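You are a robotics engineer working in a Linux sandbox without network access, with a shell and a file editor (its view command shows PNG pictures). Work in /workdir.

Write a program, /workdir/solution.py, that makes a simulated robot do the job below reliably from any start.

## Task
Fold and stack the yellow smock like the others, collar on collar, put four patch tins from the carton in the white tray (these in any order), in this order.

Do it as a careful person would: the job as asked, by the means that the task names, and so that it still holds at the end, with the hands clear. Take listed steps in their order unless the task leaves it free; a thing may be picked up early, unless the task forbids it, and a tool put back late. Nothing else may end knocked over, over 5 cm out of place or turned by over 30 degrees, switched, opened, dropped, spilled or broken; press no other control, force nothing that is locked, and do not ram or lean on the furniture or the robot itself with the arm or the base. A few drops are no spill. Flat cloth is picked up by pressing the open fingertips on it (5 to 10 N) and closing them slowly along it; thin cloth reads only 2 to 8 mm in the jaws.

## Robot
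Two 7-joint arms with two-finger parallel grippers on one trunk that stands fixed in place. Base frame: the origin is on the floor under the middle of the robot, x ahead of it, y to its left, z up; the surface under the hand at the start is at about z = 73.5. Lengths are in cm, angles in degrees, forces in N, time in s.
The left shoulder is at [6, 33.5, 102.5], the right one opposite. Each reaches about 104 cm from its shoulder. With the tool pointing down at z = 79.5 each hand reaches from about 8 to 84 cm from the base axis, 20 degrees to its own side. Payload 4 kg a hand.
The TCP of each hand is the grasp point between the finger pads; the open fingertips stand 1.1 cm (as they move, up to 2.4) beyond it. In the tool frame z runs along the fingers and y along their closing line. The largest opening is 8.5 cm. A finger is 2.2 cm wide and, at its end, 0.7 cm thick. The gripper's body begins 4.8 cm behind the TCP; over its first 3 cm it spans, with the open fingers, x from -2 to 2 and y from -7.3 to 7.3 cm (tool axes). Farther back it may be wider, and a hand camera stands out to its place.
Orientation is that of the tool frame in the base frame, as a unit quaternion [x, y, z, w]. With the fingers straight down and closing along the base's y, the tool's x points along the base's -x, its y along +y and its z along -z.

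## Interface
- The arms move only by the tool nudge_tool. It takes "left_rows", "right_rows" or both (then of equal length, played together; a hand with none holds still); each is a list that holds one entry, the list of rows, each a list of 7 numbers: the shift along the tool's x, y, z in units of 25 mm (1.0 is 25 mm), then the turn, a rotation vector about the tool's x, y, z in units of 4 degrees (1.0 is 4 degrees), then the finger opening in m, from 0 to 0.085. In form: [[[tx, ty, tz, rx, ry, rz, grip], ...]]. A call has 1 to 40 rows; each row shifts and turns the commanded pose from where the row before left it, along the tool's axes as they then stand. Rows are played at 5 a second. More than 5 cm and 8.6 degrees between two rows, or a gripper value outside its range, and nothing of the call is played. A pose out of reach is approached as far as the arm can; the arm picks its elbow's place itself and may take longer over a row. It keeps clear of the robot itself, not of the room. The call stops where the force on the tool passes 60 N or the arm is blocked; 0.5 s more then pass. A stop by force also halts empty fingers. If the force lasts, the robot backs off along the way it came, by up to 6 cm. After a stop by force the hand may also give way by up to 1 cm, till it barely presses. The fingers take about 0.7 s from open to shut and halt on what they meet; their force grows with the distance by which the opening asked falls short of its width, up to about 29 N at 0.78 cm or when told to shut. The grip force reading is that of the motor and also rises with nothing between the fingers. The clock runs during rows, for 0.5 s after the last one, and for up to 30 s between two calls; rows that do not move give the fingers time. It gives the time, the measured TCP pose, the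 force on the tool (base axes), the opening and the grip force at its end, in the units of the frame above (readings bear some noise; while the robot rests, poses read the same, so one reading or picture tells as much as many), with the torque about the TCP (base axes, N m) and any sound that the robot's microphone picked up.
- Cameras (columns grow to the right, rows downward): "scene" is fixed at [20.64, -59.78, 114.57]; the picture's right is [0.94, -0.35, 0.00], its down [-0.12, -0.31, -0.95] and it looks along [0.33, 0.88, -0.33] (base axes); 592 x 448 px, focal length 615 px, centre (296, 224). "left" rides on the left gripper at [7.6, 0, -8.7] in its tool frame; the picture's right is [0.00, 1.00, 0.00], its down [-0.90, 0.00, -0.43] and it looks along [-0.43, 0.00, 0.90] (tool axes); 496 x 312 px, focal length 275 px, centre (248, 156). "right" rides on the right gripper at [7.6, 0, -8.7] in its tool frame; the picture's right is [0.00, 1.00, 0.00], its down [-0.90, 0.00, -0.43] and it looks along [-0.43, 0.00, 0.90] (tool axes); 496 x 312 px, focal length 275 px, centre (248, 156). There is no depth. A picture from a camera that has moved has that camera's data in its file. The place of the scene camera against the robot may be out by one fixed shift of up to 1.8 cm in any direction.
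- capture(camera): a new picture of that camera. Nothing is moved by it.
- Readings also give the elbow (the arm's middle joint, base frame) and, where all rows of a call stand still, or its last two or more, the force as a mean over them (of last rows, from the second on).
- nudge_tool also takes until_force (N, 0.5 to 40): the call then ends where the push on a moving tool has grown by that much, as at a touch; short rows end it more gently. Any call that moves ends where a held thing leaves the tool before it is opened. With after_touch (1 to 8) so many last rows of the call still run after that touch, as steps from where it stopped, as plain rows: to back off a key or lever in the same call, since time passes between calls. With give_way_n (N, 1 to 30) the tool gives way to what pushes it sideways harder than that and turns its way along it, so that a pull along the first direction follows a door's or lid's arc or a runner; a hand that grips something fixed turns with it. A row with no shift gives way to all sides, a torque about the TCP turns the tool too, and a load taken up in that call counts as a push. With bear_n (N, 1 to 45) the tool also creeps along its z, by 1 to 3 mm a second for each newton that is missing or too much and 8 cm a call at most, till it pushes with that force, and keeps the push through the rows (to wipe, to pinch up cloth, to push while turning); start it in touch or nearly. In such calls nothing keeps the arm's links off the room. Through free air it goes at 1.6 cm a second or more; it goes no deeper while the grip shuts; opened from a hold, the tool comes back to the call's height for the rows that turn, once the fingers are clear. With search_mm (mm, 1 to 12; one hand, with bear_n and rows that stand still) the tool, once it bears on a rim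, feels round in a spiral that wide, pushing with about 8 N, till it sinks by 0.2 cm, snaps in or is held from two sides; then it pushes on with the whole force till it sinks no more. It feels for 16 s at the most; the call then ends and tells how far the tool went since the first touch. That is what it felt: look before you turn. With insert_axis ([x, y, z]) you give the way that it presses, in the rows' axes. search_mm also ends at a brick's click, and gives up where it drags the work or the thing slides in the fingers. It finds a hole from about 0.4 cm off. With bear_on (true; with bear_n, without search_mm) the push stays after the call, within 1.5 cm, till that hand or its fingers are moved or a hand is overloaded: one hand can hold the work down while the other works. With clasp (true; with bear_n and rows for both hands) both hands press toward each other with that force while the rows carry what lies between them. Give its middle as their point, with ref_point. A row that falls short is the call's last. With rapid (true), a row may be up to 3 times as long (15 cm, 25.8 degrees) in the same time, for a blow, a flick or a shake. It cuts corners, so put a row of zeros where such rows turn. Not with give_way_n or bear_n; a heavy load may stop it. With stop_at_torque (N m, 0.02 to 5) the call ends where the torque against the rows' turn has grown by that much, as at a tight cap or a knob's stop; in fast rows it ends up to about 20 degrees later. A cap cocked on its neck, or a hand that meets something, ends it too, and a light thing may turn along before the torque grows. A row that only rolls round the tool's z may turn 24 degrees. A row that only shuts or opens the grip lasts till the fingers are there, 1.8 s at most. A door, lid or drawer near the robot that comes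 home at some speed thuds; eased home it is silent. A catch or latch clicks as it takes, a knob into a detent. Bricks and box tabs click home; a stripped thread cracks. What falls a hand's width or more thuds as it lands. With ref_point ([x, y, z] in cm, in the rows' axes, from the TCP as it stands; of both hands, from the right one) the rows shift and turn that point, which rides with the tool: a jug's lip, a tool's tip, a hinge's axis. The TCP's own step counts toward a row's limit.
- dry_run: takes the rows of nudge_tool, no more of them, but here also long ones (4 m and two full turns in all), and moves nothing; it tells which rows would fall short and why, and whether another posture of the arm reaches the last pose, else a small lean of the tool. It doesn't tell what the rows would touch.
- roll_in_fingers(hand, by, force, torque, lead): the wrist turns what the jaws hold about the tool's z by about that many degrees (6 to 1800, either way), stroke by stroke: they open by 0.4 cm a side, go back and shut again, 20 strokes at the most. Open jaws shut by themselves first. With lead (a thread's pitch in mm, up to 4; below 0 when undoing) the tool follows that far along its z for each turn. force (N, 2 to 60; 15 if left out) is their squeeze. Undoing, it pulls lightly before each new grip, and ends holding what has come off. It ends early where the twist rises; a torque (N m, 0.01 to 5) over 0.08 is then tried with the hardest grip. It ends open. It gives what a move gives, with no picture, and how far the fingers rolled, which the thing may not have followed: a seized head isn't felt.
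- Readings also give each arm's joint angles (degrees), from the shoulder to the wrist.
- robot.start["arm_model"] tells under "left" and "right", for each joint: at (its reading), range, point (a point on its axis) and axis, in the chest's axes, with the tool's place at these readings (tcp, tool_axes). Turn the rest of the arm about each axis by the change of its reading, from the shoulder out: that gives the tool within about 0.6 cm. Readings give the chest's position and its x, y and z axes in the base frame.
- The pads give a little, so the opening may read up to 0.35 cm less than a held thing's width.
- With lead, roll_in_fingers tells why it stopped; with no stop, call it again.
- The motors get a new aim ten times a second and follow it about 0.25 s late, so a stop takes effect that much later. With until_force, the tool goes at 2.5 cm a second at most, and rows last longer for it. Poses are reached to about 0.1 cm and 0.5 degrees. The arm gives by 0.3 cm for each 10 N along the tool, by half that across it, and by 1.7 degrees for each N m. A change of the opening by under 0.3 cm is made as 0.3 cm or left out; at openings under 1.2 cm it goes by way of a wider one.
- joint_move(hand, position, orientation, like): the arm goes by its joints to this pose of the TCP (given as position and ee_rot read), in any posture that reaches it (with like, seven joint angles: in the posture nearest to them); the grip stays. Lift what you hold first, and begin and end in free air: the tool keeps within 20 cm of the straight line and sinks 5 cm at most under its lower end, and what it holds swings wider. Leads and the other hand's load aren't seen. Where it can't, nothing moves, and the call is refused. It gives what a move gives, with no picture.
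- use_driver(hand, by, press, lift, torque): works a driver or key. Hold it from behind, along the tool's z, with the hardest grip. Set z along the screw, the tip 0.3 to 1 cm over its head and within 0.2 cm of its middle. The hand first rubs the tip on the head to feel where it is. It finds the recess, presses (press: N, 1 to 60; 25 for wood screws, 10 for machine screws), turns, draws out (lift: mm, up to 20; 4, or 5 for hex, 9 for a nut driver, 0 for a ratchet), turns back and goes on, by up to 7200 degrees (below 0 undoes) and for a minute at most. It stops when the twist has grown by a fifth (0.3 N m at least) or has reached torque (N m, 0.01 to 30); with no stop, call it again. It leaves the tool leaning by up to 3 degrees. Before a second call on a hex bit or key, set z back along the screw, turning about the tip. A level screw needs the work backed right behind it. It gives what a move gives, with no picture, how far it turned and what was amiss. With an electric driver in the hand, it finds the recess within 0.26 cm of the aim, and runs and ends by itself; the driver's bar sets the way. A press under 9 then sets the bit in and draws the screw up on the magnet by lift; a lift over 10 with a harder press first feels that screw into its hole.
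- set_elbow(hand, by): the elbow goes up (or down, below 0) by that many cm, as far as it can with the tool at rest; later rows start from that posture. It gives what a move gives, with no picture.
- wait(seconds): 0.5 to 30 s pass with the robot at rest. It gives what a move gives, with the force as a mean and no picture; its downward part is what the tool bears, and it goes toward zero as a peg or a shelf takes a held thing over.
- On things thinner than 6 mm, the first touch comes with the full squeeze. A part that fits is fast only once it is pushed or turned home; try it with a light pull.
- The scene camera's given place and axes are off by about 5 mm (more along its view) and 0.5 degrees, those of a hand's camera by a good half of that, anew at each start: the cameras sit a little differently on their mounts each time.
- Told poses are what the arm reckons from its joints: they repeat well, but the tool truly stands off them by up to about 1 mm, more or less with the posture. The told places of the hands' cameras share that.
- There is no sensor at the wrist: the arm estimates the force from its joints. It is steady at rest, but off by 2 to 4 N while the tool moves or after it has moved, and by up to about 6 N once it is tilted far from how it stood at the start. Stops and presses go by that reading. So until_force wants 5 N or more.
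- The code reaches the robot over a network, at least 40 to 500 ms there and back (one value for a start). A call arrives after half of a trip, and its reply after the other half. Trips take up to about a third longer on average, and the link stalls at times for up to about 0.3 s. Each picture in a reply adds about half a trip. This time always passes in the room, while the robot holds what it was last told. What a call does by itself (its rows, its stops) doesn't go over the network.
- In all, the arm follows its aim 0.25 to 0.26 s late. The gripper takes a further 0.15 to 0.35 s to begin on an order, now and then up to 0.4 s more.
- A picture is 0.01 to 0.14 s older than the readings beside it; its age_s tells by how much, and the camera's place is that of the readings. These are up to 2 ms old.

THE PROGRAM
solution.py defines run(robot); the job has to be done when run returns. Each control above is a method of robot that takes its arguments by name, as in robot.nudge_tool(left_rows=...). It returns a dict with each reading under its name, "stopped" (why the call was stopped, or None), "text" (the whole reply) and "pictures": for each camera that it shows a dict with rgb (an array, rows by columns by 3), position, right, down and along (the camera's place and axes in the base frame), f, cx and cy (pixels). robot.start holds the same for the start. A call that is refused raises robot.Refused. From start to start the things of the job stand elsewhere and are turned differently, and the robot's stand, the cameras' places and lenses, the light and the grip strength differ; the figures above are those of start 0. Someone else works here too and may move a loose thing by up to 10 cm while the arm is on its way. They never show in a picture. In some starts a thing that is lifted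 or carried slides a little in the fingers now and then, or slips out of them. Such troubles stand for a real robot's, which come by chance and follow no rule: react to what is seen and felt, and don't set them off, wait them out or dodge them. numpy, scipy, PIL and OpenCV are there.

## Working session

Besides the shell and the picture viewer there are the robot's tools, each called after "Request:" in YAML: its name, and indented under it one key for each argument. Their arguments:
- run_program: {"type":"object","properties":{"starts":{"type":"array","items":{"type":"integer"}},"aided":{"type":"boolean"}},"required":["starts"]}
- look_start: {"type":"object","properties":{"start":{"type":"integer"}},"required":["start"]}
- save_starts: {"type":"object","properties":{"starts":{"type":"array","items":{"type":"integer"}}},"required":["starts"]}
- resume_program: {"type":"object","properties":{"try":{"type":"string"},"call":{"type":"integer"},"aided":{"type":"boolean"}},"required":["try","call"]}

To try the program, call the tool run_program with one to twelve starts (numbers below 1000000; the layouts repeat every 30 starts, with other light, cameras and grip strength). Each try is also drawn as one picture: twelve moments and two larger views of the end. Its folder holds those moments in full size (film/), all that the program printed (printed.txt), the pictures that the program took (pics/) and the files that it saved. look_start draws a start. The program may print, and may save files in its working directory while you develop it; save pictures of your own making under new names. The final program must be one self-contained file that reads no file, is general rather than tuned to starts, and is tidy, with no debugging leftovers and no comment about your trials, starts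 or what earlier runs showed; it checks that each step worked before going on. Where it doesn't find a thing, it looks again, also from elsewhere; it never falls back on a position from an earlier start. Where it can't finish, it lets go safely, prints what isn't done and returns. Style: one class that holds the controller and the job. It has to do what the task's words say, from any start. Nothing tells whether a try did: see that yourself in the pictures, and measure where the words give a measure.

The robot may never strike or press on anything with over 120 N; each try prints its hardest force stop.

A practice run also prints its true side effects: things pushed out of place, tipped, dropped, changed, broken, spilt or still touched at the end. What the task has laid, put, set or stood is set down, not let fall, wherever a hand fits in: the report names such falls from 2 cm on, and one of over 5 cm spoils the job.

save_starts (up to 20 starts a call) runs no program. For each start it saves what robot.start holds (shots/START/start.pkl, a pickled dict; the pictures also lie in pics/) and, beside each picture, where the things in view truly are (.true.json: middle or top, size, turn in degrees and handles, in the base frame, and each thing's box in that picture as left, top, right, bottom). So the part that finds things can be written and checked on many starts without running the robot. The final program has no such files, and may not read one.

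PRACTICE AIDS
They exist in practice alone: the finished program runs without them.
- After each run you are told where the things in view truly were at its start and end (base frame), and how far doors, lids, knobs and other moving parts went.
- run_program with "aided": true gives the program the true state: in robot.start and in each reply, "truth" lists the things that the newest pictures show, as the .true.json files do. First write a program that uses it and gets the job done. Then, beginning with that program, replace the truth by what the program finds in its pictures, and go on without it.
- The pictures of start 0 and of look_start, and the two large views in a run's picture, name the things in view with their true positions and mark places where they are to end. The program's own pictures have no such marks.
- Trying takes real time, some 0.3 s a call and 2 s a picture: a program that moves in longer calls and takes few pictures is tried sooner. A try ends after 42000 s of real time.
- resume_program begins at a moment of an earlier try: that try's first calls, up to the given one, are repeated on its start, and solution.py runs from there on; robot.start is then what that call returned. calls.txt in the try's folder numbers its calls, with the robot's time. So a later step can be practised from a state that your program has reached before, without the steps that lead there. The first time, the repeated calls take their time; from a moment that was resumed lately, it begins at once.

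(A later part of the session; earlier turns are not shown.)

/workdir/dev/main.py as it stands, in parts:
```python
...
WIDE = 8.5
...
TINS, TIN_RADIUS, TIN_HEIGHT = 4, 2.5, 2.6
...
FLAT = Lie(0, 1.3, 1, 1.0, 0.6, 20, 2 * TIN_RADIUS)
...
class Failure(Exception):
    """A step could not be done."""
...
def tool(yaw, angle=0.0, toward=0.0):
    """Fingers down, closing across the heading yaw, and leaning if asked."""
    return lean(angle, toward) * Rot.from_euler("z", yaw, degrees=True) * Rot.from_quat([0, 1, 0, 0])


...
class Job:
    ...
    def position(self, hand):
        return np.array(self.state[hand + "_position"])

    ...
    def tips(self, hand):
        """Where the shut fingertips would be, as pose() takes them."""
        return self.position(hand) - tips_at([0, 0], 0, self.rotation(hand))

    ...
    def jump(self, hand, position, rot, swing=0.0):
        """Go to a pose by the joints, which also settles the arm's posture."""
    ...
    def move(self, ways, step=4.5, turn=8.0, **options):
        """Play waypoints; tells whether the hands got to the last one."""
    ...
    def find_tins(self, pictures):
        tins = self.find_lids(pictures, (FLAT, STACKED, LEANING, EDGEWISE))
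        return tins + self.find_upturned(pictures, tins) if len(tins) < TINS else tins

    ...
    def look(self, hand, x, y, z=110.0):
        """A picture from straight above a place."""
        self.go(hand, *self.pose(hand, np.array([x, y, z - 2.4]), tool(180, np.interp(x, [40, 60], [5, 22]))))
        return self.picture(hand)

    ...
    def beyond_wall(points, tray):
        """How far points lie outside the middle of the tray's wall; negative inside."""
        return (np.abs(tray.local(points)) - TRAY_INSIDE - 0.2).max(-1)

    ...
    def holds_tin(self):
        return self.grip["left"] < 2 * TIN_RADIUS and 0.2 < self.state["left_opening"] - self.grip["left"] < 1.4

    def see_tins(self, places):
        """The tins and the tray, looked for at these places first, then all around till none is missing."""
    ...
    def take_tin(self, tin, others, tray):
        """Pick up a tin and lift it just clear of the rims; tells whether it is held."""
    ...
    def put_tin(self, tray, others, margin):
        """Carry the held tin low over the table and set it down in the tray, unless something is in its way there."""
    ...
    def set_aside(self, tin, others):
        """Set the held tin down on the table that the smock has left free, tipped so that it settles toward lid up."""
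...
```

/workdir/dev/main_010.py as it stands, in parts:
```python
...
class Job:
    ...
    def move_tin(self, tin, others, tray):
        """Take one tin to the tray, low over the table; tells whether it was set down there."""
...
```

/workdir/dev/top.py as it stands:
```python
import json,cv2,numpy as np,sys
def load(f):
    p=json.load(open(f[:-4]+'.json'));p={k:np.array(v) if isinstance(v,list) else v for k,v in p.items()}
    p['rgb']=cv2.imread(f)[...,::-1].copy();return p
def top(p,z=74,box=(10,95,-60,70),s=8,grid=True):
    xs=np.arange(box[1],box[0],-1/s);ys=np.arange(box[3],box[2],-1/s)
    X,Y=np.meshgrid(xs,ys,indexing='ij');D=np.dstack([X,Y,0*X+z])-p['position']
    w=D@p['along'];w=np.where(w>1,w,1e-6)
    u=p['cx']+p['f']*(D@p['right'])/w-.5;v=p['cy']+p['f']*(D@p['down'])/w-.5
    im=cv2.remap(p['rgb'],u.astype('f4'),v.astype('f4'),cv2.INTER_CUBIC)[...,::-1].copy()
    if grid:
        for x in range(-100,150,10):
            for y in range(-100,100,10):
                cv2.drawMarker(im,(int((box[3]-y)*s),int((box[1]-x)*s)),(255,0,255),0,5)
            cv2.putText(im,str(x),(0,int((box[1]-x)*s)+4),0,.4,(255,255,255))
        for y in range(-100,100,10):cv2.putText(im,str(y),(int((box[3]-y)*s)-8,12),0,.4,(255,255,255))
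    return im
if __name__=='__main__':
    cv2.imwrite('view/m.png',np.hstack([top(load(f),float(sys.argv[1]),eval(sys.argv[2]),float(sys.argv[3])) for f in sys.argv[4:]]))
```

```bash
cd /workdir; sed -n 330,900p dev/main.py
```

```text
        return (2 * teal - 1) * self.unhidden(picture)

    def lid_match(self, views, middles, tilt, toward):
        """For tins at these middles, the area of lid that the views bear out, less the area that they deny."""
        axes, match = lean(-tilt, toward).as_matrix(), 0
        for picture, teal in views:
            sights = picture["position"] - middles
            facing = np.maximum(sights @ axes @ NORMALS.T, 0) / np.linalg.norm(sights, axis=1, keepdims=True)
            shown = cv2.remap(teal, *self.pixels(picture, middles[:, None] + POINTS @ axes.T), cv2.INTER_LINEAR)
            match = match + (facing * np.where(AREAS > 0, shown, np.maximum(shown, 0))) @ AREAS
        return match

    def fit_lid(self, views, spots, lie):
        """How well the best tin that lies in this way, near one of the spots, matches the views; and that tin."""
        middles, headings = np.insert(spots, 2, FLOOR + lie.middle, axis=1), np.arange(0, 360, 360 / lie.headings)
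        matches = np.array([self.lid_match(views, middles, lie.tilt, toward) for toward in headings])
        turn, index = np.unravel_index(matches.argmax(), matches.shape)
        first = np.r_[middles[index], headings[turn]]
        best = minimize(lambda fit: (fit[2] - first[2]) ** 2 - self.lid_match(views, fit[None, :3], lie.tilt, fit[3])[0],
                        first, method="Nelder-Mead",
                        options={"initial_simplex": first + np.eye(5, 4) * [0.3, 0.3, 0.3, 8], "xatol": 0.3, "fatol": 0.01})
        return -best.fun * lie.trust, Tin(best.x[:2], lie, best.x[3])

    def find_lids(self, pictures, lies):
        """The tins whose lids show, the clearest first; each one found is blanked out of the views."""
        views, tins = [(picture, self.teal(picture)) for picture in pictures], []
        plane = np.insert(GRID[::2, ::2], 2, FLOOR + TIN_HEIGHT, axis=2)
        while len(tins) < TINS:
            lids = sum(cv2.remap(teal, *self.pixels(picture, plane), cv2.INTER_LINEAR) > 0.5 for picture, teal in views)
            spots = plane[ndimage.binary_dilation(lids, iterations=3), :2]
            match, tin = max((self.fit_lid(views, spots, lie) for lie in lies if len(spots)),
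                             key=lambda fit: fit[0], default=(0, None))
            if match < 2:
                break
            tins.append(tin)
            hull = lean(-tin.lie.tilt, tin.toward).apply(np.vstack([CIRCLE * 2.9 + [0, 0, z] for z in (-1.5, 1.7)]))
            for picture, teal in views:
                corners = np.column_stack(self.pixels(picture, hull + np.r_[tin.xy, FLOOR + tin.lie.middle]))
                cv2.fillConvexPoly(teal, cv2.convexHull(corners.round().astype(np.int32)), 0)
        return tins

    def find_upturned(self, pictures, tins):
        """A further tin that lies on its lid, found by the round edge of its bare bottom; as a list of one or none."""
        total, count = 0, 0.7
        for picture in pictures:
            colours, seen = self.top_view([picture], FLOOR + TIN_HEIGHT - 0.2)
            slope = np.dstack(np.gradient(cv2.GaussianBlur(np.log(colours.sum(2)), (0, 0), 0.7)))
            slope /= np.linalg.norm(slope, axis=2, keepdims=True) + 0.015
            roundness = np.mean([ndimage.shift(np.abs(slope @ [x, y]) - np.abs(slope @ [-y, x]),
                                               np.array([x, y]) * -2.45 / CELL, order=1) for x, y, _ in CIRCLE], axis=0)
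            seen = ndimage.binary_erosion(seen & ~ndimage.binary_fill_holes(self.yellow(colours)), iterations=11)
            total, count = total + ndimage.maximum_filter(roundness, 3) * seen, count + seen
        for tin in tins:
            total[np.linalg.norm(GRID - tin.xy, axis=2) < 4] = 0
        match = total / count
        return [Tin(GRID[match == match.max()].mean(0), UPTURNED, 0)] if match.max() > 0.33 else []

    def find_tins(self, pictures):
        tins = self.find_lids(pictures, (FLAT, STACKED, LEANING, EDGEWISE))
        return tins + self.find_upturned(pictures, tins) if len(tins) < TINS else tins

    def find_tray(self, pictures):
        """The frame of the tray, found by its rim, which is whiter than the table on all four sides; or None."""
        colours, seen = self.top_view(pictures, TRAY_TOP)
        light = np.log(np.where(seen, colours[..., 2], np.nan))
        widened = cv2.dilate(light, np.ones((3, 3)))
        along = np.linspace(-0.8, 0.8, 12)
        sides = np.array([np.roll(np.c_[np.full(12, sign), along], axis, 1) for axis in (0, 1) for sign in (1, -1)])
        rim = sides * (TRAY_INSIDE + 0.2)

        def score(middles, angle, rough=False):
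            def level(image, points):
                cells = (middles[:, None, None] + points @ Frame([0, 0], angle).axes - GRID[0, 0]) / CELL
                return ndimage.map_coordinates(image, np.moveaxis(cells, -1, 0), order=1, cval=np.nan)

            steps = level(widened if rough else light, rim) - level(light, rim + np.trunc(sides) * (0.9 + rough * CELL))
            count = np.isfinite(steps).sum(2)
            contrast = np.nansum(np.clip(steps, -0.5, 0.5), 2) / np.where(count > 4, count, np.inf)
            return (contrast.min(1) + contrast.mean(1)) / 2

        middles = GRID[::3, ::3][seen[::3, ::3]]
        scores = np.array([score(middles, angle, rough=True) for angle in range(0, 180, 5)])
        fits = []
        for turn, index in zip(*np.unravel_index(np.argsort(-scores.ravel())[:6], scores.shape)):
            first = np.r_[middles[index], 5 * turn]
            fits.append(minimize(lambda fit: -score(fit[None, :2], fit[2])[0], first, method="Nelder-Mead",
                                 options={"initial_simplex": first + np.eye(4, 3, -1) * [0.3, 0.3, 2]}))
        best = min(fits, key=lambda fit: fit.fun)
        return Frame(best.x[:2], best.x[2]) if best.fun < -0.2 else None

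    def look(self, hand, x, y, z=110.0):
        """A picture from straight above a place."""
        self.go(hand, *self.pose(hand, np.array([x, y, z - 2.4]), tool(180, np.interp(x, [40, 60], [5, 22]))))
        return self.picture(hand)

    def looks(self, hand, rounds):
        """Look from one round of places after another, giving all the pictures so far after each."""
        pictures = []
        for places in rounds:
            places = sorted(places, key=lambda place: np.linalg.norm(self.position(hand)[:2] - place[:2]))
            pictures += [self.look(hand, *place) for place in places]
            yield pictures

    def search(self, what, find, hand, rounds):
        """Look on till the pictures show the thing."""
        for pictures in self.looks(hand, rounds):
            found = find(pictures)
            if found is not None:
                return found
        raise Failure("%s is not in sight" % what)

    def see_smock(self, y, least):
        """The mask of the smock on the table, which covers at least that area, looked for at y first."""
        def find(pictures):
            return next((mask for mask in self.cloths(pictures, TABLE + 0.7) if mask.sum() * CELL ** 2 > least
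                         and not (self.pile and np.linalg.norm(GRID[mask].mean(0) - self.pile.world([12, 0])) < 18)), None)

        return self.search("the smock", find, "right", [[(40, across), (60, across)] for across in (y, -32, 2)])

    def see_pile(self, near, z, offsets):
        """The mask of the garment that lies at height z near a place, looked at from the offsets given."""
        def find(pictures):
            return next((mask for mask in self.cloths(pictures, z) if np.linalg.norm(GRID[mask].mean(0) - near) < 18), None)

        rounds = [[(near[0] + dx, near[1] + dy, 113) for dx, dy in places]
                  for places in (offsets, [(0, 12), (0, -12)], [(14, 0)])]
        return self.search("the pile", find, "left", rounds)

    def measure_smock(self, y):
        """Learn the outline of the smock as it lies open; its frame runs from the hem's middle to the collar."""
        self.mask = self.see_smock(y, 1200)
        frame = self.mirror_frame(self.mask, range(0, 180, 2))
        cells = frame.local(GRID[self.mask])
        if cells[np.abs(cells[:, 1]) > 0.9 * cells[:, 1].max(), 0].mean() < 0:
            frame, cells = Frame(frame.origin, wrap(frame.angle + 180)), -cells
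        self.smock = Frame(frame.world([self.span(cells, 0, -12, 12)[0], 0]), frame.angle)
        self.body = self.smock.local(GRID[self.mask])
        self.shape = self.smock.local(self.outline(self.mask))
        self.length = self.body[:, 0].max()
        self.sleeve, self.hem = self.body[:, 1].max(), self.span(self.body, 1, 2, 8)[1]

    def track_smock(self, guess):
        """Look at the smock again and fit the part of its outline that is still unfolded."""
        self.rise(8)
        self.go("left", np.r_[self.pile.world([16, 0]), 113], tool(180, 5))
        middle = guess.world([self.length / 2, 0])
        self.mask = self.see_smock(middle[1], 750)
        tree = cKDTree(self.outline(self.mask))
        fits = [least_squares(lambda fit: tree.query(Frame(fit[:2], fit[2]).world(self.shape))[0],
                              np.r_[origin + guess.axes[1] * off, guess.angle], loss="soft_l1", f_scale=0.3)
                for origin in (guess.origin, guess.origin + GRID[self.mask].mean(0) - middle) for off in (-4, 0, 4)]
        best = min(fits, key=lambda fit: fit.cost)
        if best.fun.mean() > 1.5:
            raise Failure("the smock lies rumpled")
        self.smock = Frame(best.x[:2], wrap(best.x[2]))

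    def smock_unmoved(self):
        """Whether the hands, hovering over the smock, see its edges where they were."""
        colours, seen = self.top_view([self.picture(hand) for hand in HANDS], TABLE + 0.9)
        depth = ndimage.distance_transform_edt(self.mask) + ndimage.distance_transform_edt(~self.mask)
        beside_edges = seen & (np.abs(depth * CELL - 1.6) < 0.3)
        return (self.yellow(colours) == self.mask)[beside_edges].mean() > 0.88

    def measure_pile(self, near):
        """The top garment of the pile; its frame runs from the middle of its fold to the collar."""
        mask = self.see_pile(near, self.pile_top - 0.5, [(4, -2)])
        middle, _, angle = cv2.minAreaRect(GRID[mask].astype(np.float32))

        def fullness(frame):
            along, across = frame.local(GRID[mask]).T
            return (along > along.max() - 2).sum() / np.ptp(across)

        frame = min((Frame(middle, angle + quarter) for quarter in (0, 90, 180, 270)), key=fullness)
        cells = frame.local(GRID[mask])
        fold, (right, left) = self.span(cells, 0, -8, 8)[0], self.span(cells, 1, -8, 6)
        self.pile = Frame(frame.world([fold, (left + right) / 2]), wrap(frame.angle))
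        self.pile_size = np.array([cells[:, 0].max() - fold, left - right]) + CELL

    def find_pile(self):
        """Find the pile, take its height from two sights of the badge on top, and measure it."""
        def find(pictures):
            cloth = ndimage.binary_fill_holes(self.yellow(self.top_view(pictures, TABLE + 0.6)[0]))
            depth = ndimage.distance_transform_edt(cloth & ~ndimage.binary_dilation(self.mask, iterations=12)) * CELL
            return GRID[depth > depth.max() - 1.5].mean(0) if depth.max() > 7 else None

        x, y = middle = self.search("the pile", find, "left", [[(42, 36, 112)], [(42, 18), (42, 54)], [(60, 36)]])
        self.pile_top = TABLE + 7
        for ahead in (10, 4):
            views = [self.look("left", x + ahead, y + side) for side in (9, -11)]
            rays = [self.logo(view, middle, TABLE + 6) for view in views]
            if all(ray is not None for ray in rays):
                reach = np.linalg.lstsq(np.c_[rays[0], -rays[1]], views[1]["position"] - views[0]["position"], rcond=None)[0]
                *middle, self.pile_top = views[0]["position"] + reach[0] * rays[0]
                break
        self.measure_pile(np.array(middle))

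    def survey(self):
        """Bring both arms into their working posture, then find and measure the smock and its pile."""
        self.move({hand: [(np.r_[self.position(hand)[:2], 108],)] for hand in HANDS})
        self.jump("left", (42, 36, 112), tool(180, 5))
        self.jump("right", (40, -12, 110), tool(180, 5))
        self.measure_smock(-12)
        y = self.smock.world([self.length / 2, 0])[1]
        if abs(y + 12) > 3:
            self.measure_smock(y)
        self.find_pile()

    # ---------------------------------------------------------------- cloth

    def holds_cloth(self):
        return all(self.state[hand + "_opening"] > 0.08 for hand in HANDS)

    def pinch(self, spots, rots, surface, opening, force, swing=0.0):
        """Press the open fingertips of both hands on the cloth and close them along it; tells whether both hold it."""
        def above(height):
            return {hand: [(tips_at(spots[hand], surface + height, rots[hand], opening), rots[hand], opening)]
                    for hand in HANDS}

        for hand, elbow in (("right", swing), ("left", 0.0)):
            self.jump(hand, *self.pose(hand, np.r_[spots[hand], TABLE + 14], rots[hand]), elbow)
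        if not self.smock_unmoved() or not self.move(above(1.3)):
            return False
        self.move(above(-0.6), step=0.5, until_force=5)
        self.move({hand: [(None, None, opening / 2), (None, None, 0)] for hand in HANDS}, bear_n=force)
        if not self.holds_cloth():
            self.release(np.zeros(2), opening)
        return self.grip["left"] == 0

    def carry(self, rots, stations, step=2.5):
        """Take the held cloth through stations: (turn since the pinch, each hand's fingertips)."""
        while stations:
            ways = {hand: [self.pose(hand, tips[hand], Rot.from_euler("z", turn, degrees=True) * rots[hand])
                           for turn, tips in stations] for hand in HANDS}
            if self.move(ways, step=step):
                return
            if self.state["stopped"]:
                raise Failure("a hand was stopped while it held the smock")
            gaps = [sum(np.linalg.norm(self.tips(hand) - tips[hand]) for hand in HANDS) for _, tips in stations]
            stations = stations[np.argmin(gaps) + 1:]

    def release(self, away, opening=3.0, rise=4.0):
        self.move({hand: [(None, None, opening), self.pose(hand, self.tips(hand) + np.r_[away, rise], self.rotation(hand))]
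                   for hand in HANDS})

    def fold_side(self, side, v, drags):
        """Lift the crease at v till the side hangs from it, then draw it down outward so that the side goes under.

        The left hand takes the crease at the hem and the right one at the shoulder; drags tells how far outward
        each of them ends. A smock whose collar points at the robot is lifted whole and turned round on the way.
        Gives where the smock should lie afterwards, or None if it was not picked up.
        """
        start = base = self.smock
        turning = abs(start.angle) > 90
        if turning:
            base = Frame([25.5, max(-33, start.world([self.length / 2, 0])[1] - 20) + v + drags.mean()], 0)
< truncated lines 256-275 >
...s, rots, TABLE + 0.2, 4.0, 7, float(np.clip(-2 * (rightmost + 6), 0, 32))):
            return None
        way = [station(start, -1, 3)]
        if turning:
            middle, hang = ends.mean(0), self.sleeve + v
            first = np.array([45, start.world(middle - [0, side * 12])[1]])
            last = np.array([43, base.world(middle - [0, side * hang])[1]])
            for part in np.linspace(0, 1, 9):
                turned = Frame([0, 0], start.angle + -start.angle % 360 * part)
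                way.append(station(Frame(first + (last - first) * part - turned.world(middle), turned.angle), 0, hang + 2.5))
            self.carry(rots, way, 4)
            way = [station(base, -inward * hang, [height * hang - 6.5, height * hang])
                   for inward, height in ((0.82, 0.9), (0.55, 0.72), (0.42, 0.6))]
        self.carry(rots, way + [lifted], 3)
        self.carry(rots, lay)
        self.release(side * base.axes[1] * 2)
        return Frame(base.world([0, side * (drags.mean() + 1)]), base.angle)

    def tuck(self, side, v, drags):
        """Fold one side under at v, again if some of it still shows; gives its edge at the hem and the shoulder."""
        self.shape = self.shape[side * self.shape[:, 1] < v - 2]
        for _ in range(3):
            laid = self.fold_side(side, v, drags)
            self.track_smock(laid or self.smock)
            cells = self.smock.local(GRID[self.mask]) * [1, side]
            edges = np.array([self.span(cells, 1, u, u + 8)[1] for u in range(2, 35, 8)])
            if laid and edges.max() < v + 2.5:
                return edges[[0, -1]]
            drags = np.minimum(drags, 2) if laid else drags
        raise Failure("a side of the smock does not stay folded")

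    def fold(self):
        """Fold both sides under, to a strip a little narrower than the pile, as its ends widen when it hangs.

        The second fold rolls the first one outward, by half its drag and at the shoulder by 2 cm more. So the
        first is made deeper, and the drags of the second bring its edge to where it belongs.
        """
        self.survey()
        half = (self.pile_size[1] - 1.4) / 2
        side, drag = (-1, 4.0) if abs(self.smock.angle) > 90 else (1, 6.5)
        edges = self.tuck(side, half - 2.0, np.full(2, drag))
        drags = 2 * (half + np.array([0.2, -0.4]) - edges - [0.3, 2.0])
        self.tuck(-side, half + 0.1, np.clip(drags, [0, -2], [5, 3]))

    def lay_on_pile(self):
        """Lift the strip by its middle, so that it hangs in half, and draw it down onto the pile.

        Tells whether it was picked up.
        """
        pile, cells = self.pile, self.smock.local(GRID[self.mask])
        hem, chest = (np.array([u + 4, np.mean(self.span(cells, 1, u, u + 8))]) for u in (3, 30))
        frame = Frame(self.smock.world(hem - (chest - hem) * hem[0] / (chest - hem)[0]), self.smock.angle + heading(chest - hem))
        u = self.length - self.pile_size[0] - 0.9
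        right, left = self.span(frame.local(GRID[self.mask]), 1, u - 4, u + 4)
        across = {"left": left - 4, "right": right + 4}
        spots = {hand: frame.world([u, across[hand]]) for hand in HANDS}
        rots = {"left": tool(frame.angle - 90, 12, frame.angle - 90), "right": tool(frame.angle - 90, 18, frame.angle + 90)}
        rots = {hand: self.pose(hand, np.r_[spots[hand], TABLE], rots[hand], frame.angle - 90)[1] for hand in HANDS}
        ridge, slack = WIDE / 2 - 0.3, 2.5
        hang = u - ridge

        def lifted(height):
            return 0, {hand: np.r_[spots[hand], height] for hand in HANDS}

        def over(along, height, nearer=0.0):
            return pile.angle - frame.angle, {hand: np.r_[pile.world([along, across[hand] - SIDE[hand] * nearer / 2]),
                                                          self.pile_top + height] for hand in HANDS}

        if not self.pinch(spots, rots, TABLE + 0.6, WIDE, 10):
            return False
        self.carry(rots, [lifted(TABLE + 8)], 3.3)
        if not self.holds_cloth():
            self.carry(rots, [lifted(TABLE + 1.5)])
            self.release(np.zeros(2), 6.0)
            return False
        self.carry(rots, [lifted(self.pile_top + hang), over(37, hang + 0.5, slack), over(32, hang - 2, slack)], 3.3)
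        if not self.holds_cloth():
            raise Failure("the smock slipped out of a hand")
        self.carry(rots, [over(24, hang - 3, slack), over(16, hang - 6, slack), over(ridge + 6.5, 9.5, slack)])
        self.carry(rots, [over(ridge + 2, 4.5), over(ridge - 0.2, 2.2)])
        self.release(-pile.axes[0] * 1.5, 4.0, 6.0)
        return True

    def stack(self):
        """Fold the strip in half onto the pile, and see how its edges lie on the pile's."""
        for _ in range(3):
            self.measure_pile(self.pile.world([12, 0]))
            if self.lay_on_pile():
                break
            self.track_smock(self.smock)
        else:
            raise Failure("the folded smock cannot be picked up")
        self.rise(8)
        self.go("right", np.array([38, -48, 105]), tool(180, 5))
        cells = self.pile.local(GRID[self.see_pile(self.pile.world([12, 0]), self.pile_top + 2.3, [(-2, 11), (-2, -11)])])
        length, width = self.pile_size
        off = np.abs(np.r_[cells.min(0), cells.max(0)] - [0, -width / 2, length, width / 2]).max()
        if off > 8:
            raise Failure("the smock does not lie on the pile")
        if off > 3:
            print("The smock is on the pile, but not neatly: an edge is %.1f cm out." % off)

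    # ---------------------------------------------------------------- tins

    @staticmethod
    def beyond_wall(points, tray):
        """How far points lie outside the middle of the tray's wall; negative inside."""
        return (np.abs(tray.local(points)) - TRAY_INSIDE - 0.2).max(-1)

    def room(self, middle, yaw, opening, others, tray):
        """The least gap that the fingers around a tin keep from other tins and from the tray's walls."""
        corners = Frame(middle, yaw).world([[u, side * (opening / 2 + out)] for u in (-1.7, 0, 1.1)
                                            for side in (1, -1) for out in (0, 1.1)])
        walls = np.abs(self.beyond_wall(corners, tray)).min() - 0.2
        return min([walls] + [np.linalg.norm(corners - other, axis=1).min() - TIN_RADIUS for other in others])

    def bearing(self, place):
        """The heading from the left shoulder to a place."""
        return heading(place - self.model["left"]["point"][1][:2])

    def free_place(self, tray, others, margin):
        """Where in the tray the held tin goes, and the hand's heading there.

        It goes as far into a corner as leaves the margin; the far corners come first, so that no tin is carried
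        over another.
        """
        def gap(spot):
            return min([-self.beyond_wall(spot, tray) - 0.2 - TIN_RADIUS]
                       + [np.linalg.norm(spot - other) - 2 * TIN_RADIUS for other in others])

        def merit(choice):
            return (min(gap(choice[0]), self.room(*choice, 5.6, others, tray), margin) * 10
                    + np.abs(tray.local(choice[0])).prod() ** 0.5 + np.linalg.norm(choice[0] - start) / 15)

        start, yaws = self.position("left")[:2], self.bearing(tray.origin) + np.arange(-50, 51, 10)
        spots = [tray.world([u, v]) for u in np.arange(-4.8, 4.9, 0.3) for v in np.arange(-3.9, 4, 0.3)]
        choices = [(spot, yaw) for spot in spots if gap(spot) > 0.3 for yaw in yaws]
        if not choices:
            raise Failure("there is no room in the tray")
        return max(choices, key=merit)

    @staticmethod
    def over_tin(place, rot, height):
        """The hand's pose around a tin at a place, with the fingertips that high over the tray's floor."""
        return tips_at(place - 0.6 * rot.apply([0, 0, 1])[:2], FLOOR + height, rot, 2 * TIN_RADIUS), rot

    def holds_tin(self):
        return self.grip["left"] < 2 * TIN_RADIUS and 0.2 < self.state["left_opening"] - self.grip["left"] < 1.4

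    def see_tins(self, places):
        """The tins and the tray, looked for at these places first, then all around till none is missing."""
        first = [(min(x, 65), y, 104) for i, (x, y) in enumerate(places)
                 if all(abs(y - earlier[1]) > 12 for earlier in places[:i])]
        rounds = [first, [(60, 58, 108), (66, 20, 108)], [(78, 50, 104), (78, 20, 104), (52, 0, 108), (48, 66, 108)]]
        for pictures in self.looks("left", rounds):
            tins, tray = self.find_tins(pictures), self.find_tray(pictures)
            if tray and len(tins) == TINS:
                break
        if not tray:
            raise Failure("the tray is not in sight")
        return tins, tray

    def take_tin(self, tin, others, tray):
        """Pick up a tin and lift it just clear of the rims; tells whether it is held."""
        xy, lie, opening = tin.xy, tin.lie, 7.0
        outward = self.bearing(xy)
        if lie in (LEANING, EDGEWISE):
            yaw = outward + (tin.toward + 90 * (lie == EDGEWISE) - outward + 90) % 180 - 90
        else:
            yaw = max(outward + np.arange(-50, 51, 5),
                      key=lambda yaw: min(self.room(xy, yaw, opening, others, tray), 2.0) - abs(yaw - outward) / 200)
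        if self.room(xy, yaw, opening, others, tray) < 0.3 or lie == EDGEWISE:
            opening = 6.1
        rot = self.pose("left", np.r_[xy, FLOOR + 11], tool(180 + yaw, lie.lean, yaw))[1]
        self.go("left", *self.over_tin(xy, rot, 11))
        if lie == FLAT:
            close = [lid.xy for lid in self.find_lids([self.picture("left")], [FLAT]) if np.linalg.norm(lid.xy - xy) < 1.5]
            if not close:
                return False
            xy = close[0]
        self.move({"left": [(*self.over_tin(xy, rot, lie.tips + CARRY), opening)]})
        # Jaws that stay too wide have the carton's rim in them too; a higher grip passes over it.
        for height, spare in ((lie.tips, 0.15), (lie.tips + 0.5, 0.7)):
            goal = self.over_tin(xy, rot, height)
            self.move({"left": [goal]}, step=0.8, until_force=8)
            if self.position("left")[2] > goal[0][2] + 0.7:
                break
            self.move({"left": [(None, None, lie.width - 0.7)] * 2})
            if -0.4 < self.state["left_opening"] - lie.width < spare:
                break
            self.move({"left": [(None, None, opening)]})
        self.move({"left": [self.over_tin(xy, rot, height + CARRY)]}, step=2.5)
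        return self.holds_tin()

    def let_go(self):
        self.move({"left": [(None, None, self.state["left_opening"] + 0.7)] * 2})

    def put_tin(self, tray, others, margin):
        """Carry the held tin low over the table and set it down in the tray, unless something is in its way there."""
        place, yaw = self.free_place(tray, others, margin)
        rot, height = tool(180 + yaw, FLAT.lean, yaw), FLAT.tips + CARRY
        self.move({"left": [self.over_tin(place, rot, height)]}, step=2.5)
        if self.holds_tin():
            goal = self.over_tin(place, rot, FLAT.tips - 0.1)
            self.move({"left": [goal]}, step=0.6, until_force=6)
            if self.position("left")[2] < goal[0][2] + 1.4:
                self.let_go()
            else:
                self.move({"left": [self.over_tin(place, rot, height)]}, step=2.5)

    def set_aside(self, tin, others):
        """Set the held tin down on the table that the smock has left free, tipped so that it settles toward lid up."""
        place = max((self.pile.world([12, 0]) + offset for offset in ([15, -34], [25, -38], [15, -44])),
                    key=lambda spot: min([9] + [np.linalg.norm(spot - other) for other in others]))
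        outward, lid_side = self.bearing(place), np.sign(self.rotation("left").apply([0, 1, 0])[:2] @ unit(tin.toward))
        level = tool(180 + outward, max(tin.lie.lean, 0), outward)
        tipped = {EDGEWISE: tool(170 + 90 * lid_side, 45, -10), UPTURNED: tool(170, 65, -10)}.get(tin.lie, level)
        self.move({"left": [self.over_tin(place, level, tin.lie.tips + CARRY + 0.5), self.over_tin(place, tipped, 4.5)]},
                  step=2.5)
        if self.holds_tin():
            self.move({"left": [self.over_tin(self.tips("left")[:2], self.rotation("left"), 0)]}, step=0.4, until_force=5)
            self.let_go()
            self.move({"left": [(self.position("left") - self.rotation("left").apply([0, 0, 5]),)]}, step=1.0)

    def fill_tray(self):
        """Move tins till four are seen lid up in the tray: any that have fallen askew first, then the nearest."""
        places, margin = [(65, 50), (65, 25)], 0.7
        for _ in range(4 * TINS):
            tins, tray = self.see_tins(places)
            waiting = [tin for tin in tins if tin.lie != FLAT or self.beyond_wall(tin.xy, tray) > -2]
            if not waiting:
                break
            tin = min(waiting, key=lambda tin: (tin.lie == FLAT, -tin.lie.middle, np.linalg.norm(tin.xy - tray.origin)))
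            others = [other.xy for other in tins if other is not tin]
            level = tin.lie.tilt == 0 and abs(self.beyond_wall(tin.xy, tray)) > 2
            if self.take_tin(tin, others, tray) and level:
                self.put_tin(tray, others, margin)
                margin += 0.3 * self.holds_tin()
            if self.holds_tin():
                self.set_aside(tin, others)
            self.move({"left": [(self.position("left") + [0, 0, 7],), (None, None, WIDE)]}, step=2.5)
            places = [tray.origin] + [tin.xy for tin in waiting] + [self.tips("left")[:2]]
        else:
            raise Failure("a tin cannot be brought into the tray")
        if len(tins) < TINS:
            raise Failure("a tin is not in sight")

    # ---------------------------------------------------------------- the job

    def withdraw(self):
        """Set down whatever the hands still hold, and lift them clear."""
        holding = [hand for hand in HANDS if self.state[hand + "_opening"] > self.grip[hand] + 0.08 and self.grip[hand] < 5]
        if holding:
            self.move({hand: [(tips_at(self.tips(hand), TABLE + 1, self.rotation(hand)),)] for hand in holding}, until_force=8)
            self.move({hand: [(None, None, 5.7)] * 2 for hand in holding})
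        for hand in HANDS:
            self.move({hand: [(np.r_[self.position(hand)[:2], max(self.position(hand)[2], 100)],)]})

    def run(self):
        steps = [("folding the smock", self.fold), ("stacking it on the pile", self.stack),
                 ("putting four tins in the tray", self.fill_tray)]
        try:
            while steps:
                steps[0][1]()
                steps.pop(0)
        except (Failure, self.robot.Refused) as reason:
            print("Stopped because %s. Not done: %s." % (reason, ", ".join(name for name, _ in steps)))
        self.withdraw()


def run(robot):
    Job(robot).run()
```

```bash
cd /workdir; sed -n 578,612p dev/main.py; cat dev/dbg.py; cat dev/h7.py; cat dev/mk.sh; ls runs | tail -30
```

```text
        each of them ends. A smock whose collar points at the robot is lifted whole and turned round on the way.
        Gives where the smock should lie afterwards, or None if it was not picked up.
        """
        start = base = self.smock
        turning = abs(start.angle) > 90
        if turning:
            base = Frame([25.5, max(-33, start.world([self.length / 2, 0])[1] - 20) + v + drags.mean()], 0)
        shoulder = self.span(self.body, 0, side * v - 0.5, side * v + 0.5)[1]
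        ends = np.array([[2.5, side * (v + 0.25)], [shoulder - 2.8, side * (v - 0.25)]])
        spots = dict(zip(HANDS, start.world(ends)))
        far = max(HANDS, key=lambda hand: spots[hand][0])
        ahead = heading(spots[far] - start.world(ends.mean(0)))
        rots = {"left": tool(180 + start.angle), "right": tool(180 + ahead)}
        rots[far] = lean(15, ahead) * rots[far]
        rots = {hand: self.pose(hand, np.r_[spots[hand], TABLE], rots[hand], ahead)[1] for hand in HANDS}

        def station(frame, outward, heights):
            places = frame.world(ends + np.outer(np.broadcast_to(outward, 2), [0, side]))
            return frame.angle - start.angle, dict(zip(HANDS, np.c_[places, TABLE + np.broadcast_to(heights, 2)]))

        sleeve, hem, pulls = self.sleeve - v, self.hem - v, np.maximum(drags, 2.5)
        lifted = station(base, -sleeve - 7 + np.array([3 * turning, 0]), [hem + 4.5, sleeve + 1.5])
        lay = [station(base, drags - pulls + 4 - sleeve, [hem + 1.5, sleeve - 3]),
               station(base, drags - pulls / 2 - 4, [5.5, 8]),
               station(base, drags - 2, [2.6, 3.3]), station(base, drags, 0.9)]
        rightmost = min(tips["right"][1] for _, tips in [lifted] + lay)
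        if not self.pinch(spots, rots, TABLE + 0.2, 4.0, 7, float(np.clip(-2 * (rightmost + 6), 0, 32))):
            return None
        way = [station(start, -1, 3)]
        if turning:
            middle, hang = ends.mean(0), self.sleeve + v
            first = np.array([45, start.world(middle - [0, side * 12])[1]])
            last = np.array([43, base.world(middle - [0, side * hang])[1]])
            for part in np.linspace(0, 1, 9):
                turned = Frame([0, 0], start.angle + -start.angle % 360 * part)


import time
class Dbg(Job):
    def move(self, ways, **kw):
        t, c = time.time(), self.state["clock"]
        ok = super().move(ways, **kw)
        L = self.state
        self.log(f"[{L['clock']:.1f} +{L['clock']-c:.1f}s real {time.time()-t:.0f}]", *[f"{h[0]}{np.round(L[h+'_position'],1).tolist()} F{L[h+'_contact_force']} o{L[h+'_opening']} J{np.round(L[h+'_joint angles']).astype(int).tolist()}" for h in ways], L.get("sound") or "")
        if not ok and "until_force" not in kw:
            self.note("SHORT", L["clock"], L["stopped"], *[l[:230] for l in L["text"].split("\n") if "reach" in l])
        return ok

    def jump(self, hand, *a, **k):
        c = self.state["clock"]
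        super().jump(hand, *a, **k)
        self.log("jump", hand, round(self.state["clock"] - c, 1), self.state[hand + "_joint angles"], self.state["stopped"])

    def note(self, *a):
        self.log('NOTE', *a)

    def log(self, *a):
        with open("log.txt", "a") as f:
            print(*a, file=f)

    def picture(self, cam):
        r = self.robot.capture(camera=cam)
        for x in things(r):
            if x["name"] == "yellow rain smock":
                self.true = x
            if x["name"] == "patch tin":
                self.__dict__.setdefault("tt", {})[tuple(np.round(x["centre"]))] = x
        return r["pictures"][cam]

    def see_tins(self, places):
        self.tt, c = {}, self.state["clock"]
        tins, tray = super().see_tins(places)
        T = list(self.tt.values())
        self.note("see", round(self.state["clock"] - c), "tray", tray.origin.round(1), *["%s t%d/%.1f w%.1f" % (t.xy.round(), t.lie.tilt, t.lie.middle, self.beyond_wall(t.xy, tray)) for t in tins if t.lie != FLAT or abs(self.beyond_wall(t.xy, tray)) < 2.5],
                  "n", len(tins), "in", sum(self.beyond_wall(t.xy, tray) < -2 for t in tins), "TRUE", [(np.round(x["centre"], 1).tolist(), x["tilt"]) for x in T if x["tilt"] > 3 or x["centre"][2] > 75.5])
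        return tins, tray

    def take_tin(self, tin, others, tray):
        r = super().take_tin(tin, others, tray)
        if not r or tin.lie != FLAT:
            self.note("take", tin.lie[:2], r, self.state["left_opening"])
        return r

def things(r):
    t = r.get("truth") or []
    return t["things"] if isinstance(t, dict) else t

def layout(robot):
    T = things(robot.start)
    x = [x for x in T if x["name"] == "yellow rain smock"][0]
    p = max((x for x in T if x["name"] == "folded rain smock"), key=lambda x: x["centre"][2])
    key = np.r_[x["neck"][:2], x["centre"][:2], p["centre"][:2]]
    return min(KEYS, key=lambda k: np.linalg.norm(KEYS[k] - key))
class Dropper(Dbg):
    count = 0
    def put_tin(j, tray, others, margin):
        j.count += 1
        if j.count not in j.when:
            return super().put_tin(tray, others, margin)
        rng, tin = j.rng, j.tips("left")[:2]
        goal, yaw = j.free_place(tray, others, margin)
        rot = tool(180 + yaw, 20, yaw)
        line = [tin + (goal - tin) * s for s in np.linspace(0, 1, 200)]
        edge = next(p for p in line if j.beyond_wall(p, tray) < 0)
        d = (goal - tin) / np.linalg.norm(goal - tin)
        place = edge + d * (rng.uniform(-2.6, 1.8) if rng.random() < 0.75 else rng.uniform(-12, -3))
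        step = rng.choice([0.01, 1.0, 1.5])
        j.move({"left": [j.over_tin(place - d * step * 2.5, rot, 4.6)]}, step=2.5)
        j.move({"left": [j.over_tin(place + d * step * (i - 1.5), rot, 4.6 + 0.5 * max(0, i - 2)) + (5.6 if i > 0 else 4.3,) for i in range(4)]}, step=2.5)
        j.note("DROP")

    def set_aside(j, tin, others):
        super().set_aside(tin, others)
        j.picture("scene")

    def find_upturned(j, pictures, tins):
        j.yellow = lambda c: np.zeros(c.shape[:2], bool)
        return super().find_upturned(pictures, tins)

def run(robot):
    j = Dropper(robot)
    n = layout(robot)
    j.rng = np.random.default_rng(int(abs(robot.start["pictures"]["scene"]["position"][0]) * 1000))
    j.when = (1, 4)
    j.pile = Frame(np.array(KEYS[n][4:]) - [12, 0], 0)
    j.move({hand: [(np.r_[j.position(hand)[:2], 108],)] for hand in HANDS})
    j.jump("right", (38, -48, 105), tool(180, 5))
    j.jump("left", (42, 36, 112), tool(180, 5))
    try:
        if n in FLIP:
            j.when = ()
            for k in range(2):
                tins, tray = j.see_tins([(65, 50), (65, 25)] + [j.tips("left")[:2]] * k)
                t = min(tins, key=lambda t: t.xy[1] if k else t.xy[0])
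                others = [o.xy for o in tins if o is not t]
                t = t._replace(toward=t.toward + 180) if k and t.lie == EDGEWISE else t._replace(lie=UPTURNED)
                if j.take_tin(t, others, tray):
                    j.set_aside(t, others)
                j.move({"left": [(j.position("left") + [0, 0, 7],), (None, None, WIDE)]}, step=2.5)
        j.fill_tray()
    except Failure as e:
        print("FAIL", e)
    j.withdraw()
FLIP = (18, 19)
#!/bin/bash
cd /workdir
python3 - <<'Q' > dev/keys.py
import pickle,glob,json
K={}
for n in range(30):
    st=pickle.load(open(f'shots/{n}/start.pkl','rb'))
    x=[x for f in glob.glob(f'shots/{n}/**/*.true.json',recursive=True) for x in json.load(open(f))['things'] if x['name']=='yellow rain smock'][0]
    p=max([x for f in glob.glob(f'shots/{n}/**/*.true.json',recursive=True) for x in json.load(open(f))['things'] if x['name']=='folded rain smock'],key=lambda x:x['centre'][2])
    K[n]=x['neck'][:2]+x['centre'][:2]+p['centre'][:2]
print("KEYS =",K)
Q
sed '/^def run(robot)/,$d' dev/main.py | cat - dev/dbg.py dev/keys.py $1 > solution.py
python3 -c "import solution"
012_start62
012_start65
012_start66
012_start67
012_start69
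012_start71
012_start73
012_start74
012_start76
012_start78
012_start79
012_start86
013_start90
013_start91
013_start92
013_start93
013_start94
013_start95
013_start96
013_start97
014_start102
014_start105
014_start108
014_start109
014_start110
014_start114
014_start120
014_start122
014_start123
014_start127
```

```bash
cd /workdir; cp dev/main.py dev/main_014.py; python3 - <<'Q'
s=open('dev/main.py').read()
def rep(a,b):
    global s
    assert s.count(a)==1,(s.count(a),a)
    s=s.replace(a,b)
rep('''        walls = np.abs(self.beyond_wall(corners, tray)).min() - 0.2
''','''        walls = (np.sign(self.beyond_wall(middle, tray)) * self.beyond_wall(corners, tray)).min() - 0.2
''')
rep('''        """The least gap that the fingers around a tin keep from other tins and from the tray's walls."""''',
'''        """The least gap that the fingers around a tin keep from other tins and, on its side, from the tray's walls."""''')
rep('''        """The tins and the tray, looked for at these places first, then all around till none is missing."""
''','''        """The tins and the tray, looked for at these places first, then all around till none is missing.

        A tin that does not lie flat is also looked at from two sides, which shows where its lid is.
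        """
''')
rep('''            raise Failure("the tray is not in sight")
        return tins, tray
''','''            raise Failure("the tray is not in sight")
        askew = [tin.xy for tin in tins if tin.lie != FLAT]
        aslant = [self.look("left", min(x - 12, 65), y + side, 98) for x, y in askew for side in (11, -11)]
        return self.find_tins(pictures + aslant) if askew else tins, tray
''')
rep('''            yaw = max(outward + np.arange(-50, 51, 5),
''','''            yaw = max(outward + np.arange(-90, 91, 5),
''')
rep('''        for height, spare in ((lie.tips, 0.15), (lie.tips + 0.5, 0.7)):
''','''        for height in (lie.tips, lie.tips + 0.5):
''')
rep('''lie.width < spare:''','''lie.width < 0.18:''')
rep('''        # Jaws that stay too wide have the carton's rim in them too; a higher grip passes over it.
''','''        # Jaws that stay too wide have a rim in them too; a higher grip passes over the carton's.
''')
open('dev/main.py','w').write(s)
Q
grep -h "take\|DROP" runs/014_start1{10,27}/log.txt | head -30; grep -h " o5\.[0-9]* " runs/01[24]_*/log.txt | grep -o " o[45]\.[0-9]* " | sort | uniq -c | awk '{printf "%s:%s ",$2,$1}'; echo; grep -h -o " o[23]\.[0-9]* " runs/014_*/log.txt | sort | uniq -c | awk '{printf "%s:%s ",$2,$1}'
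```

```text
NOTE DROP
NOTE take (0, 3.9) True 5.09
NOTE DROP
NOTE take (0, 1.3) False 6.12
NOTE take (0, 1.3) False 6.12
NOTE take (0, 1.3) False 6.12
NOTE take (0, 1.3) False 3.89
NOTE take (0, 3.9) True 5.23
NOTE take (0, 1.3) False 6.12
NOTE take (0, 1.3) False 6.12
NOTE DROP
NOTE take (90, 2.3) True 2.61
NOTE DROP
o5.0:102 o5.01:3 o5.02:29 o5.04:4 o5.05:4 o5.09:4 o5.14:4 o5.17:3 o5.21:2 o5.23:3 o5.25:24 o5.28:20 o5.31:1 o5.33:5 o5.35:4 o5.57:1 o5.6:2 o5.62:11 o5.63:6 o5.64:42 o5.65:10 o5.67:5 o5.68:11 o5.69:4 o5.7:4 o5.72:8 o5.75:11 o5.76:26 o5.77:5 o5.78:8 o5.81:5 o5.87:2 o5.88:2 o5.97:6 
o2.59:38 o2.6:86 o2.61:7 o2.63:3 o2.64:11 o3.27:18 o3.28:18 o3.29:26 o3.31:9 o3.33:1 o3.89:1 
```

```bash
cd /workdir; python3 - <<'Q'
s=open('dev/main.py').read()
a=s.index('    def fill_tray(self):')
b=s.index('    # ---------------------------------------------------------------- the job')
s=s[:a]+'''    def move_tin(self, tin, others, tray, margin):
        """Bring a tin into the tray or, if it lies askew or finds no room, aside; tells whether it went as planned."""
        level = tin.lie.tilt == 0 and abs(self.beyond_wall(tin.xy, tray)) > 2
        taken = self.take_tin(tin, others, tray)
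        if taken and level:
            self.put_tin(tray, others, margin)
        left_over = self.holds_tin()
        if left_over:
            self.set_aside(tin, others)
        self.move({"left": [(self.position("left") + [0, 0, 7],), (None, None, WIDE)]}, step=2.5)
        if left_over:
            self.jump("left", np.r_[self.position("left")[:2], 104], tool(180, 20))
        return taken and not (level and left_over)

    def fill_tray(self):
        """Move tins till four are seen lid up in the tray: any that have fallen askew first, then the nearest."""
        places, troubles = [(65, 50), (65, 25)], []

        def tries(tin):
            return sum(np.linalg.norm(tin.xy - xy) < 2 for xy in troubles)

        for moves_left in range(5 * TINS, -1, -1):
            tins, tray = self.see_tins(places)
            waiting = [tin for tin in tins if tin.lie != FLAT or self.beyond_wall(tin.xy, tray) > -2]
            tin = min(waiting, default=None, key=lambda tin: (
                tries(tin) // 2, tin.lie == FLAT, -tin.lie.middle, np.linalg.norm(tin.xy - tray.origin)))
            if tin is None or tries(tin) > 3 or not moves_left:
                break
            if not self.move_tin(tin, [other.xy for other in tins if other is not tin], tray, 0.7 + 0.2 * len(troubles)):
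                troubles.append(tin.xy)
            places = [tray.origin] + [tin.xy for tin in waiting] + [self.tips("left")[:2]]
        if len(tins) < TINS:
            raise Failure("a tin is not in sight")
        if any(self.beyond_wall(tin.xy, tray) > -1 for tin in waiting):
            raise Failure("a tin cannot be brought into the tray")
        if waiting:
            print("Four tins are in the tray, but not all of them lie flat.")

'''+s[b:]
open('dev/main.py','w').write(s)
Q
sed -n '/def set_aside/,/def move_tin/p' dev/main.py; cat dev/t_replay.py | head -60
```

```text
    def set_aside(self, tin, others):
        """Set the held tin down on the table that the smock has left free, tipped so that it settles toward lid up."""
        place = max((self.pile.world([12, 0]) + offset for offset in ([15, -34], [25, -38], [15, -44])),
                    key=lambda spot: min([9] + [np.linalg.norm(spot - other) for other in others]))
        outward, lid_side = self.bearing(place), np.sign(self.rotation("left").apply([0, 1, 0])[:2] @ unit(tin.toward))
        level = tool(180 + outward, max(tin.lie.lean, 0), outward)
        tipped = {EDGEWISE: tool(170 + 90 * lid_side, 45, -10), UPTURNED: tool(170, 65, -10)}.get(tin.lie, level)
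        self.move({"left": [self.over_tin(place, level, tin.lie.tips + CARRY + 0.5), self.over_tin(place, tipped, 4.5)]},
                  step=2.5)
        if self.holds_tin():
            self.move({"left": [self.over_tin(self.tips("left")[:2], self.rotation("left"), 0)]}, step=0.4, until_force=5)
            self.let_go()
            self.move({"left": [(self.position("left") - self.rotation("left").apply([0, 0, 5]),)]}, step=1.0)

    def move_tin(self, tin, others, tray, margin):
# whole flow on recorded pictures (nearest view of the current phase) with the kinematic stand-in
from fake import *
import solution as S,glob,os
from top import load
os.chdir('/tmp')
run,n=sys.argv[1],int(sys.argv[2])
d=f'/workdir/runs/{run}_start{n}/pics/'
files=sorted(glob.glob(d+'*.png'));sc=[os.path.basename(f)[:3] for f in files if 'scene' in f]
class R(Fake):
    Refused=KeyError
    phase=0;tin=0
    def nudge_tool(s,left_rows=None,right_rows=None,**k):
        super().nudge_tool(left_rows,right_rows)
        for h,r in(('left',left_rows),('right',right_rows)):
            if r:
                g=r[0][-1][6]*100;s.st[h+'_opening']=.4 if g==0 else 4.9 if abs(g-4.3)<.01 else g
        if left_rows and abs(left_rows[0][-1][6]-.057)<1e-6:s.tin+=1
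        if 'bear_n' in k:s.phase+=1
        s.st['clock']+=1
        return dict(s.st)
    def capture(s,camera):
        if camera=='scene':return {'pictures':s.start['pictures']}
        lo,hi=sc[s.phase],sc[s.phase+1]
        P=[load(f) for f in files if lo<os.path.basename(f)[:3]<hi and 'scene' not in f]
        p=s.st[camera+'_position']+Rot.from_quat(s.st[camera+'_ee_rot']).apply([7.6,0,-8.7])
        if s.phase==3 and p[0]>57:
            P=[load(f) for f in files if os.path.basename(f)[:3]>hi and 'left' in f];P=[q for q in P if abs(q['position'][2]-114.6)<3 and q['position'][1]<53][s.tin:s.tin+1]
        return {'pictures':{camera:min(P,key=lambda q:np.linalg.norm(q['position']-p))}}
r=R(n);j=S.Dbg(r);j.log=lambda*a:a[0]=='NOTE' and print(*a[1:]);j.__dict__.update(eval(sys.argv[3]) if len(sys.argv)>3 else {});j.run();print(r.notes[:5],len(r.notes))
```

```bash
cd /workdir; python3 - <<'Q'
s=open('dev/main.py').read()
a='''        self.move({"left": [(self.position("left") + [0, 0, 7],), (None, None, WIDE)]}, step=2.5)
        if left_over:
'''
assert s.count(a)==1
s=s.replace(a,a.replace("0, 0, 7","0, 0, 16"))
open('dev/main.py','w').write(s)
Q
bash dev/mk.sh dev/h7.py; python3 -m pyflakes dev/main.py 2>/dev/null; cat dev/t_fake.py | head -40; grep -h NOTE runs/014_start105/log.txt | head -20 | cut -c1-220
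```

```text
from fake import *
import solution as S,time
LAY=pickle.load(open('/workdir/dev/lay.pkl','rb'))
for n in map(int,sys.argv[1:]):
    r=Fake(n);j=S.Dbg(r);j.log=lambda*a:0;L=LAY[n]
    j.path,j.BITE,j.INSET,j.FORCE,j.LONGER=S.pathD,8,4.5,7,1.1
    j.jump("left",(42,36,112),S.tool(180,5));j.jump("right",(40,-12,110),S.tool(180,5))
    j.smock=S.Frame(L['hem'],L['ang']);j.body=np.array([[u,v] for u in(0,46.3) for v in np.arange(-13,13,.1)]);j.sleeve,j.hem,j.length=27.2,17.9,50.3
    a=L['pile']['yaw']+90;j.pile=S.Frame(L['pile']['centre'][:2]-S.unit(a)*12,a);j.pile_top=80.5;j.pile_size=np.array([24.6,22])
    side,goal=1,None
    if abs(j.smock.angle)>90: side=-1;goal=S.Frame([25.5,max(-33,j.smock.world([25,0])[1]-20)+9.6],0)
    r.tag='f1';j.smock=j.fold_side(side,9.6,5,goal);j.look('left',42,30)
    r.tag='f2';j.smock=j.fold_side(-side,11,2);r.tag='st';j.stack(np.mgrid[0:50:.25,-11:11.1:.25].reshape(2,-1).T)
    out=[]
    if L['tray'] is not None and L['tins']:
        r.tag='tin';j.look("left",65,38,104);b=L['tray'];tray=S.Frame(b.mean(0),S.heading(b[2]-b[0]));tins=[np.array(t[:2]) for t in L['tins']]
        j.holds_tin=lambda:True
        for i in range(4):
            o=tins[:i]+tins[i+1:];j.find_tins=lambda p:[tins[i]];t=time.time();pl,yaw=j.free_place(tray,o);t=time.time()-t
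            j.move_tin(tins[i],o,tray);tins[i]=pl;out.append((*tray.local(pl).round(1).tolist(),round(yaw),round(j.room(pl,yaw,5.6,o,tray),1)))
    print(n,r.rows,len(r.notes),r.notes[:1],r.notes[-1:],out,round(t,1))
NOTE see 5 tray [68.1 54.5] n 4 in 0 TRUE []
NOTE DROP
NOTE see 3 tray [68.1 54.6] [67. 39.] t180/1.3 w6.9 n 4 in 0 TRUE [([66.9, 39.4, 75.6], 160)]
NOTE take (180, 1.3) True 5.17
NOTE see 7 tray [68.1 54.7] [52.  5.] t90/2.3 w43.9 n 4 in 0 TRUE [([50.7, 5.0, 76.2], 87)]
NOTE take (90, 2.3) False 6.08
NOTE see 18 tray [68.1 54.5] [53.  4.] t90/2.3 w44.3 n 4 in 0 TRUE [([50.9, 5.0, 76.2], 90)]
NOTE take (90, 2.3) True 2.6
NOTE see 8 tray [68.1 54.7] [51.  4.] t180/1.3 w45.0 n 4 in 0 TRUE [([50.5, 4.2, 75.2], 180)]
NOTE take (180, 1.3) True 4.96
NOTE see 8 tray [68.1 54.5] [53.  5.] t90/2.3 w43.5 n 4 in 0 TRUE [([51.1, 5.1, 76.2], 90)]
NOTE SHORT 201.9 None left hand out of reach, approached as far as the arm can: row 8 (row 8: joint 6, 7 at its end (1 is at the shoulder); short by 1.3 cm and 3.0 degrees)
NOTE take (90, 2.3) True 2.6
NOTE see 8 tray [68.1 54.5] [51.  5.] t180/1.3 w43.7 n 4 in 0 TRUE [([51.0, 5.2, 75.2], 180)]
NOTE take (180, 1.3) True 4.96
NOTE see 9 tray [68.1 54.5] [53.  4.] t90/2.3 w43.9 n 4 in 0 TRUE [([51.2, 5.2, 76.2], 90)]
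NOTE SHORT 286.1 None left hand out of reach, approached as far as the arm can: row 9 (row 9: joint 6, 7 at its end (1 is at the shoulder); short by 1.4 cm and 3.0 degrees)
NOTE take (90, 2.3) True 2.64
NOTE see 9 tray [68.1 54.5] [50.  4.] t180/1.3 w45.2 n 4 in 0 TRUE [([50.0, 4.0, 75.2], 180)]
NOTE take (180, 1.3) True 4.96
```

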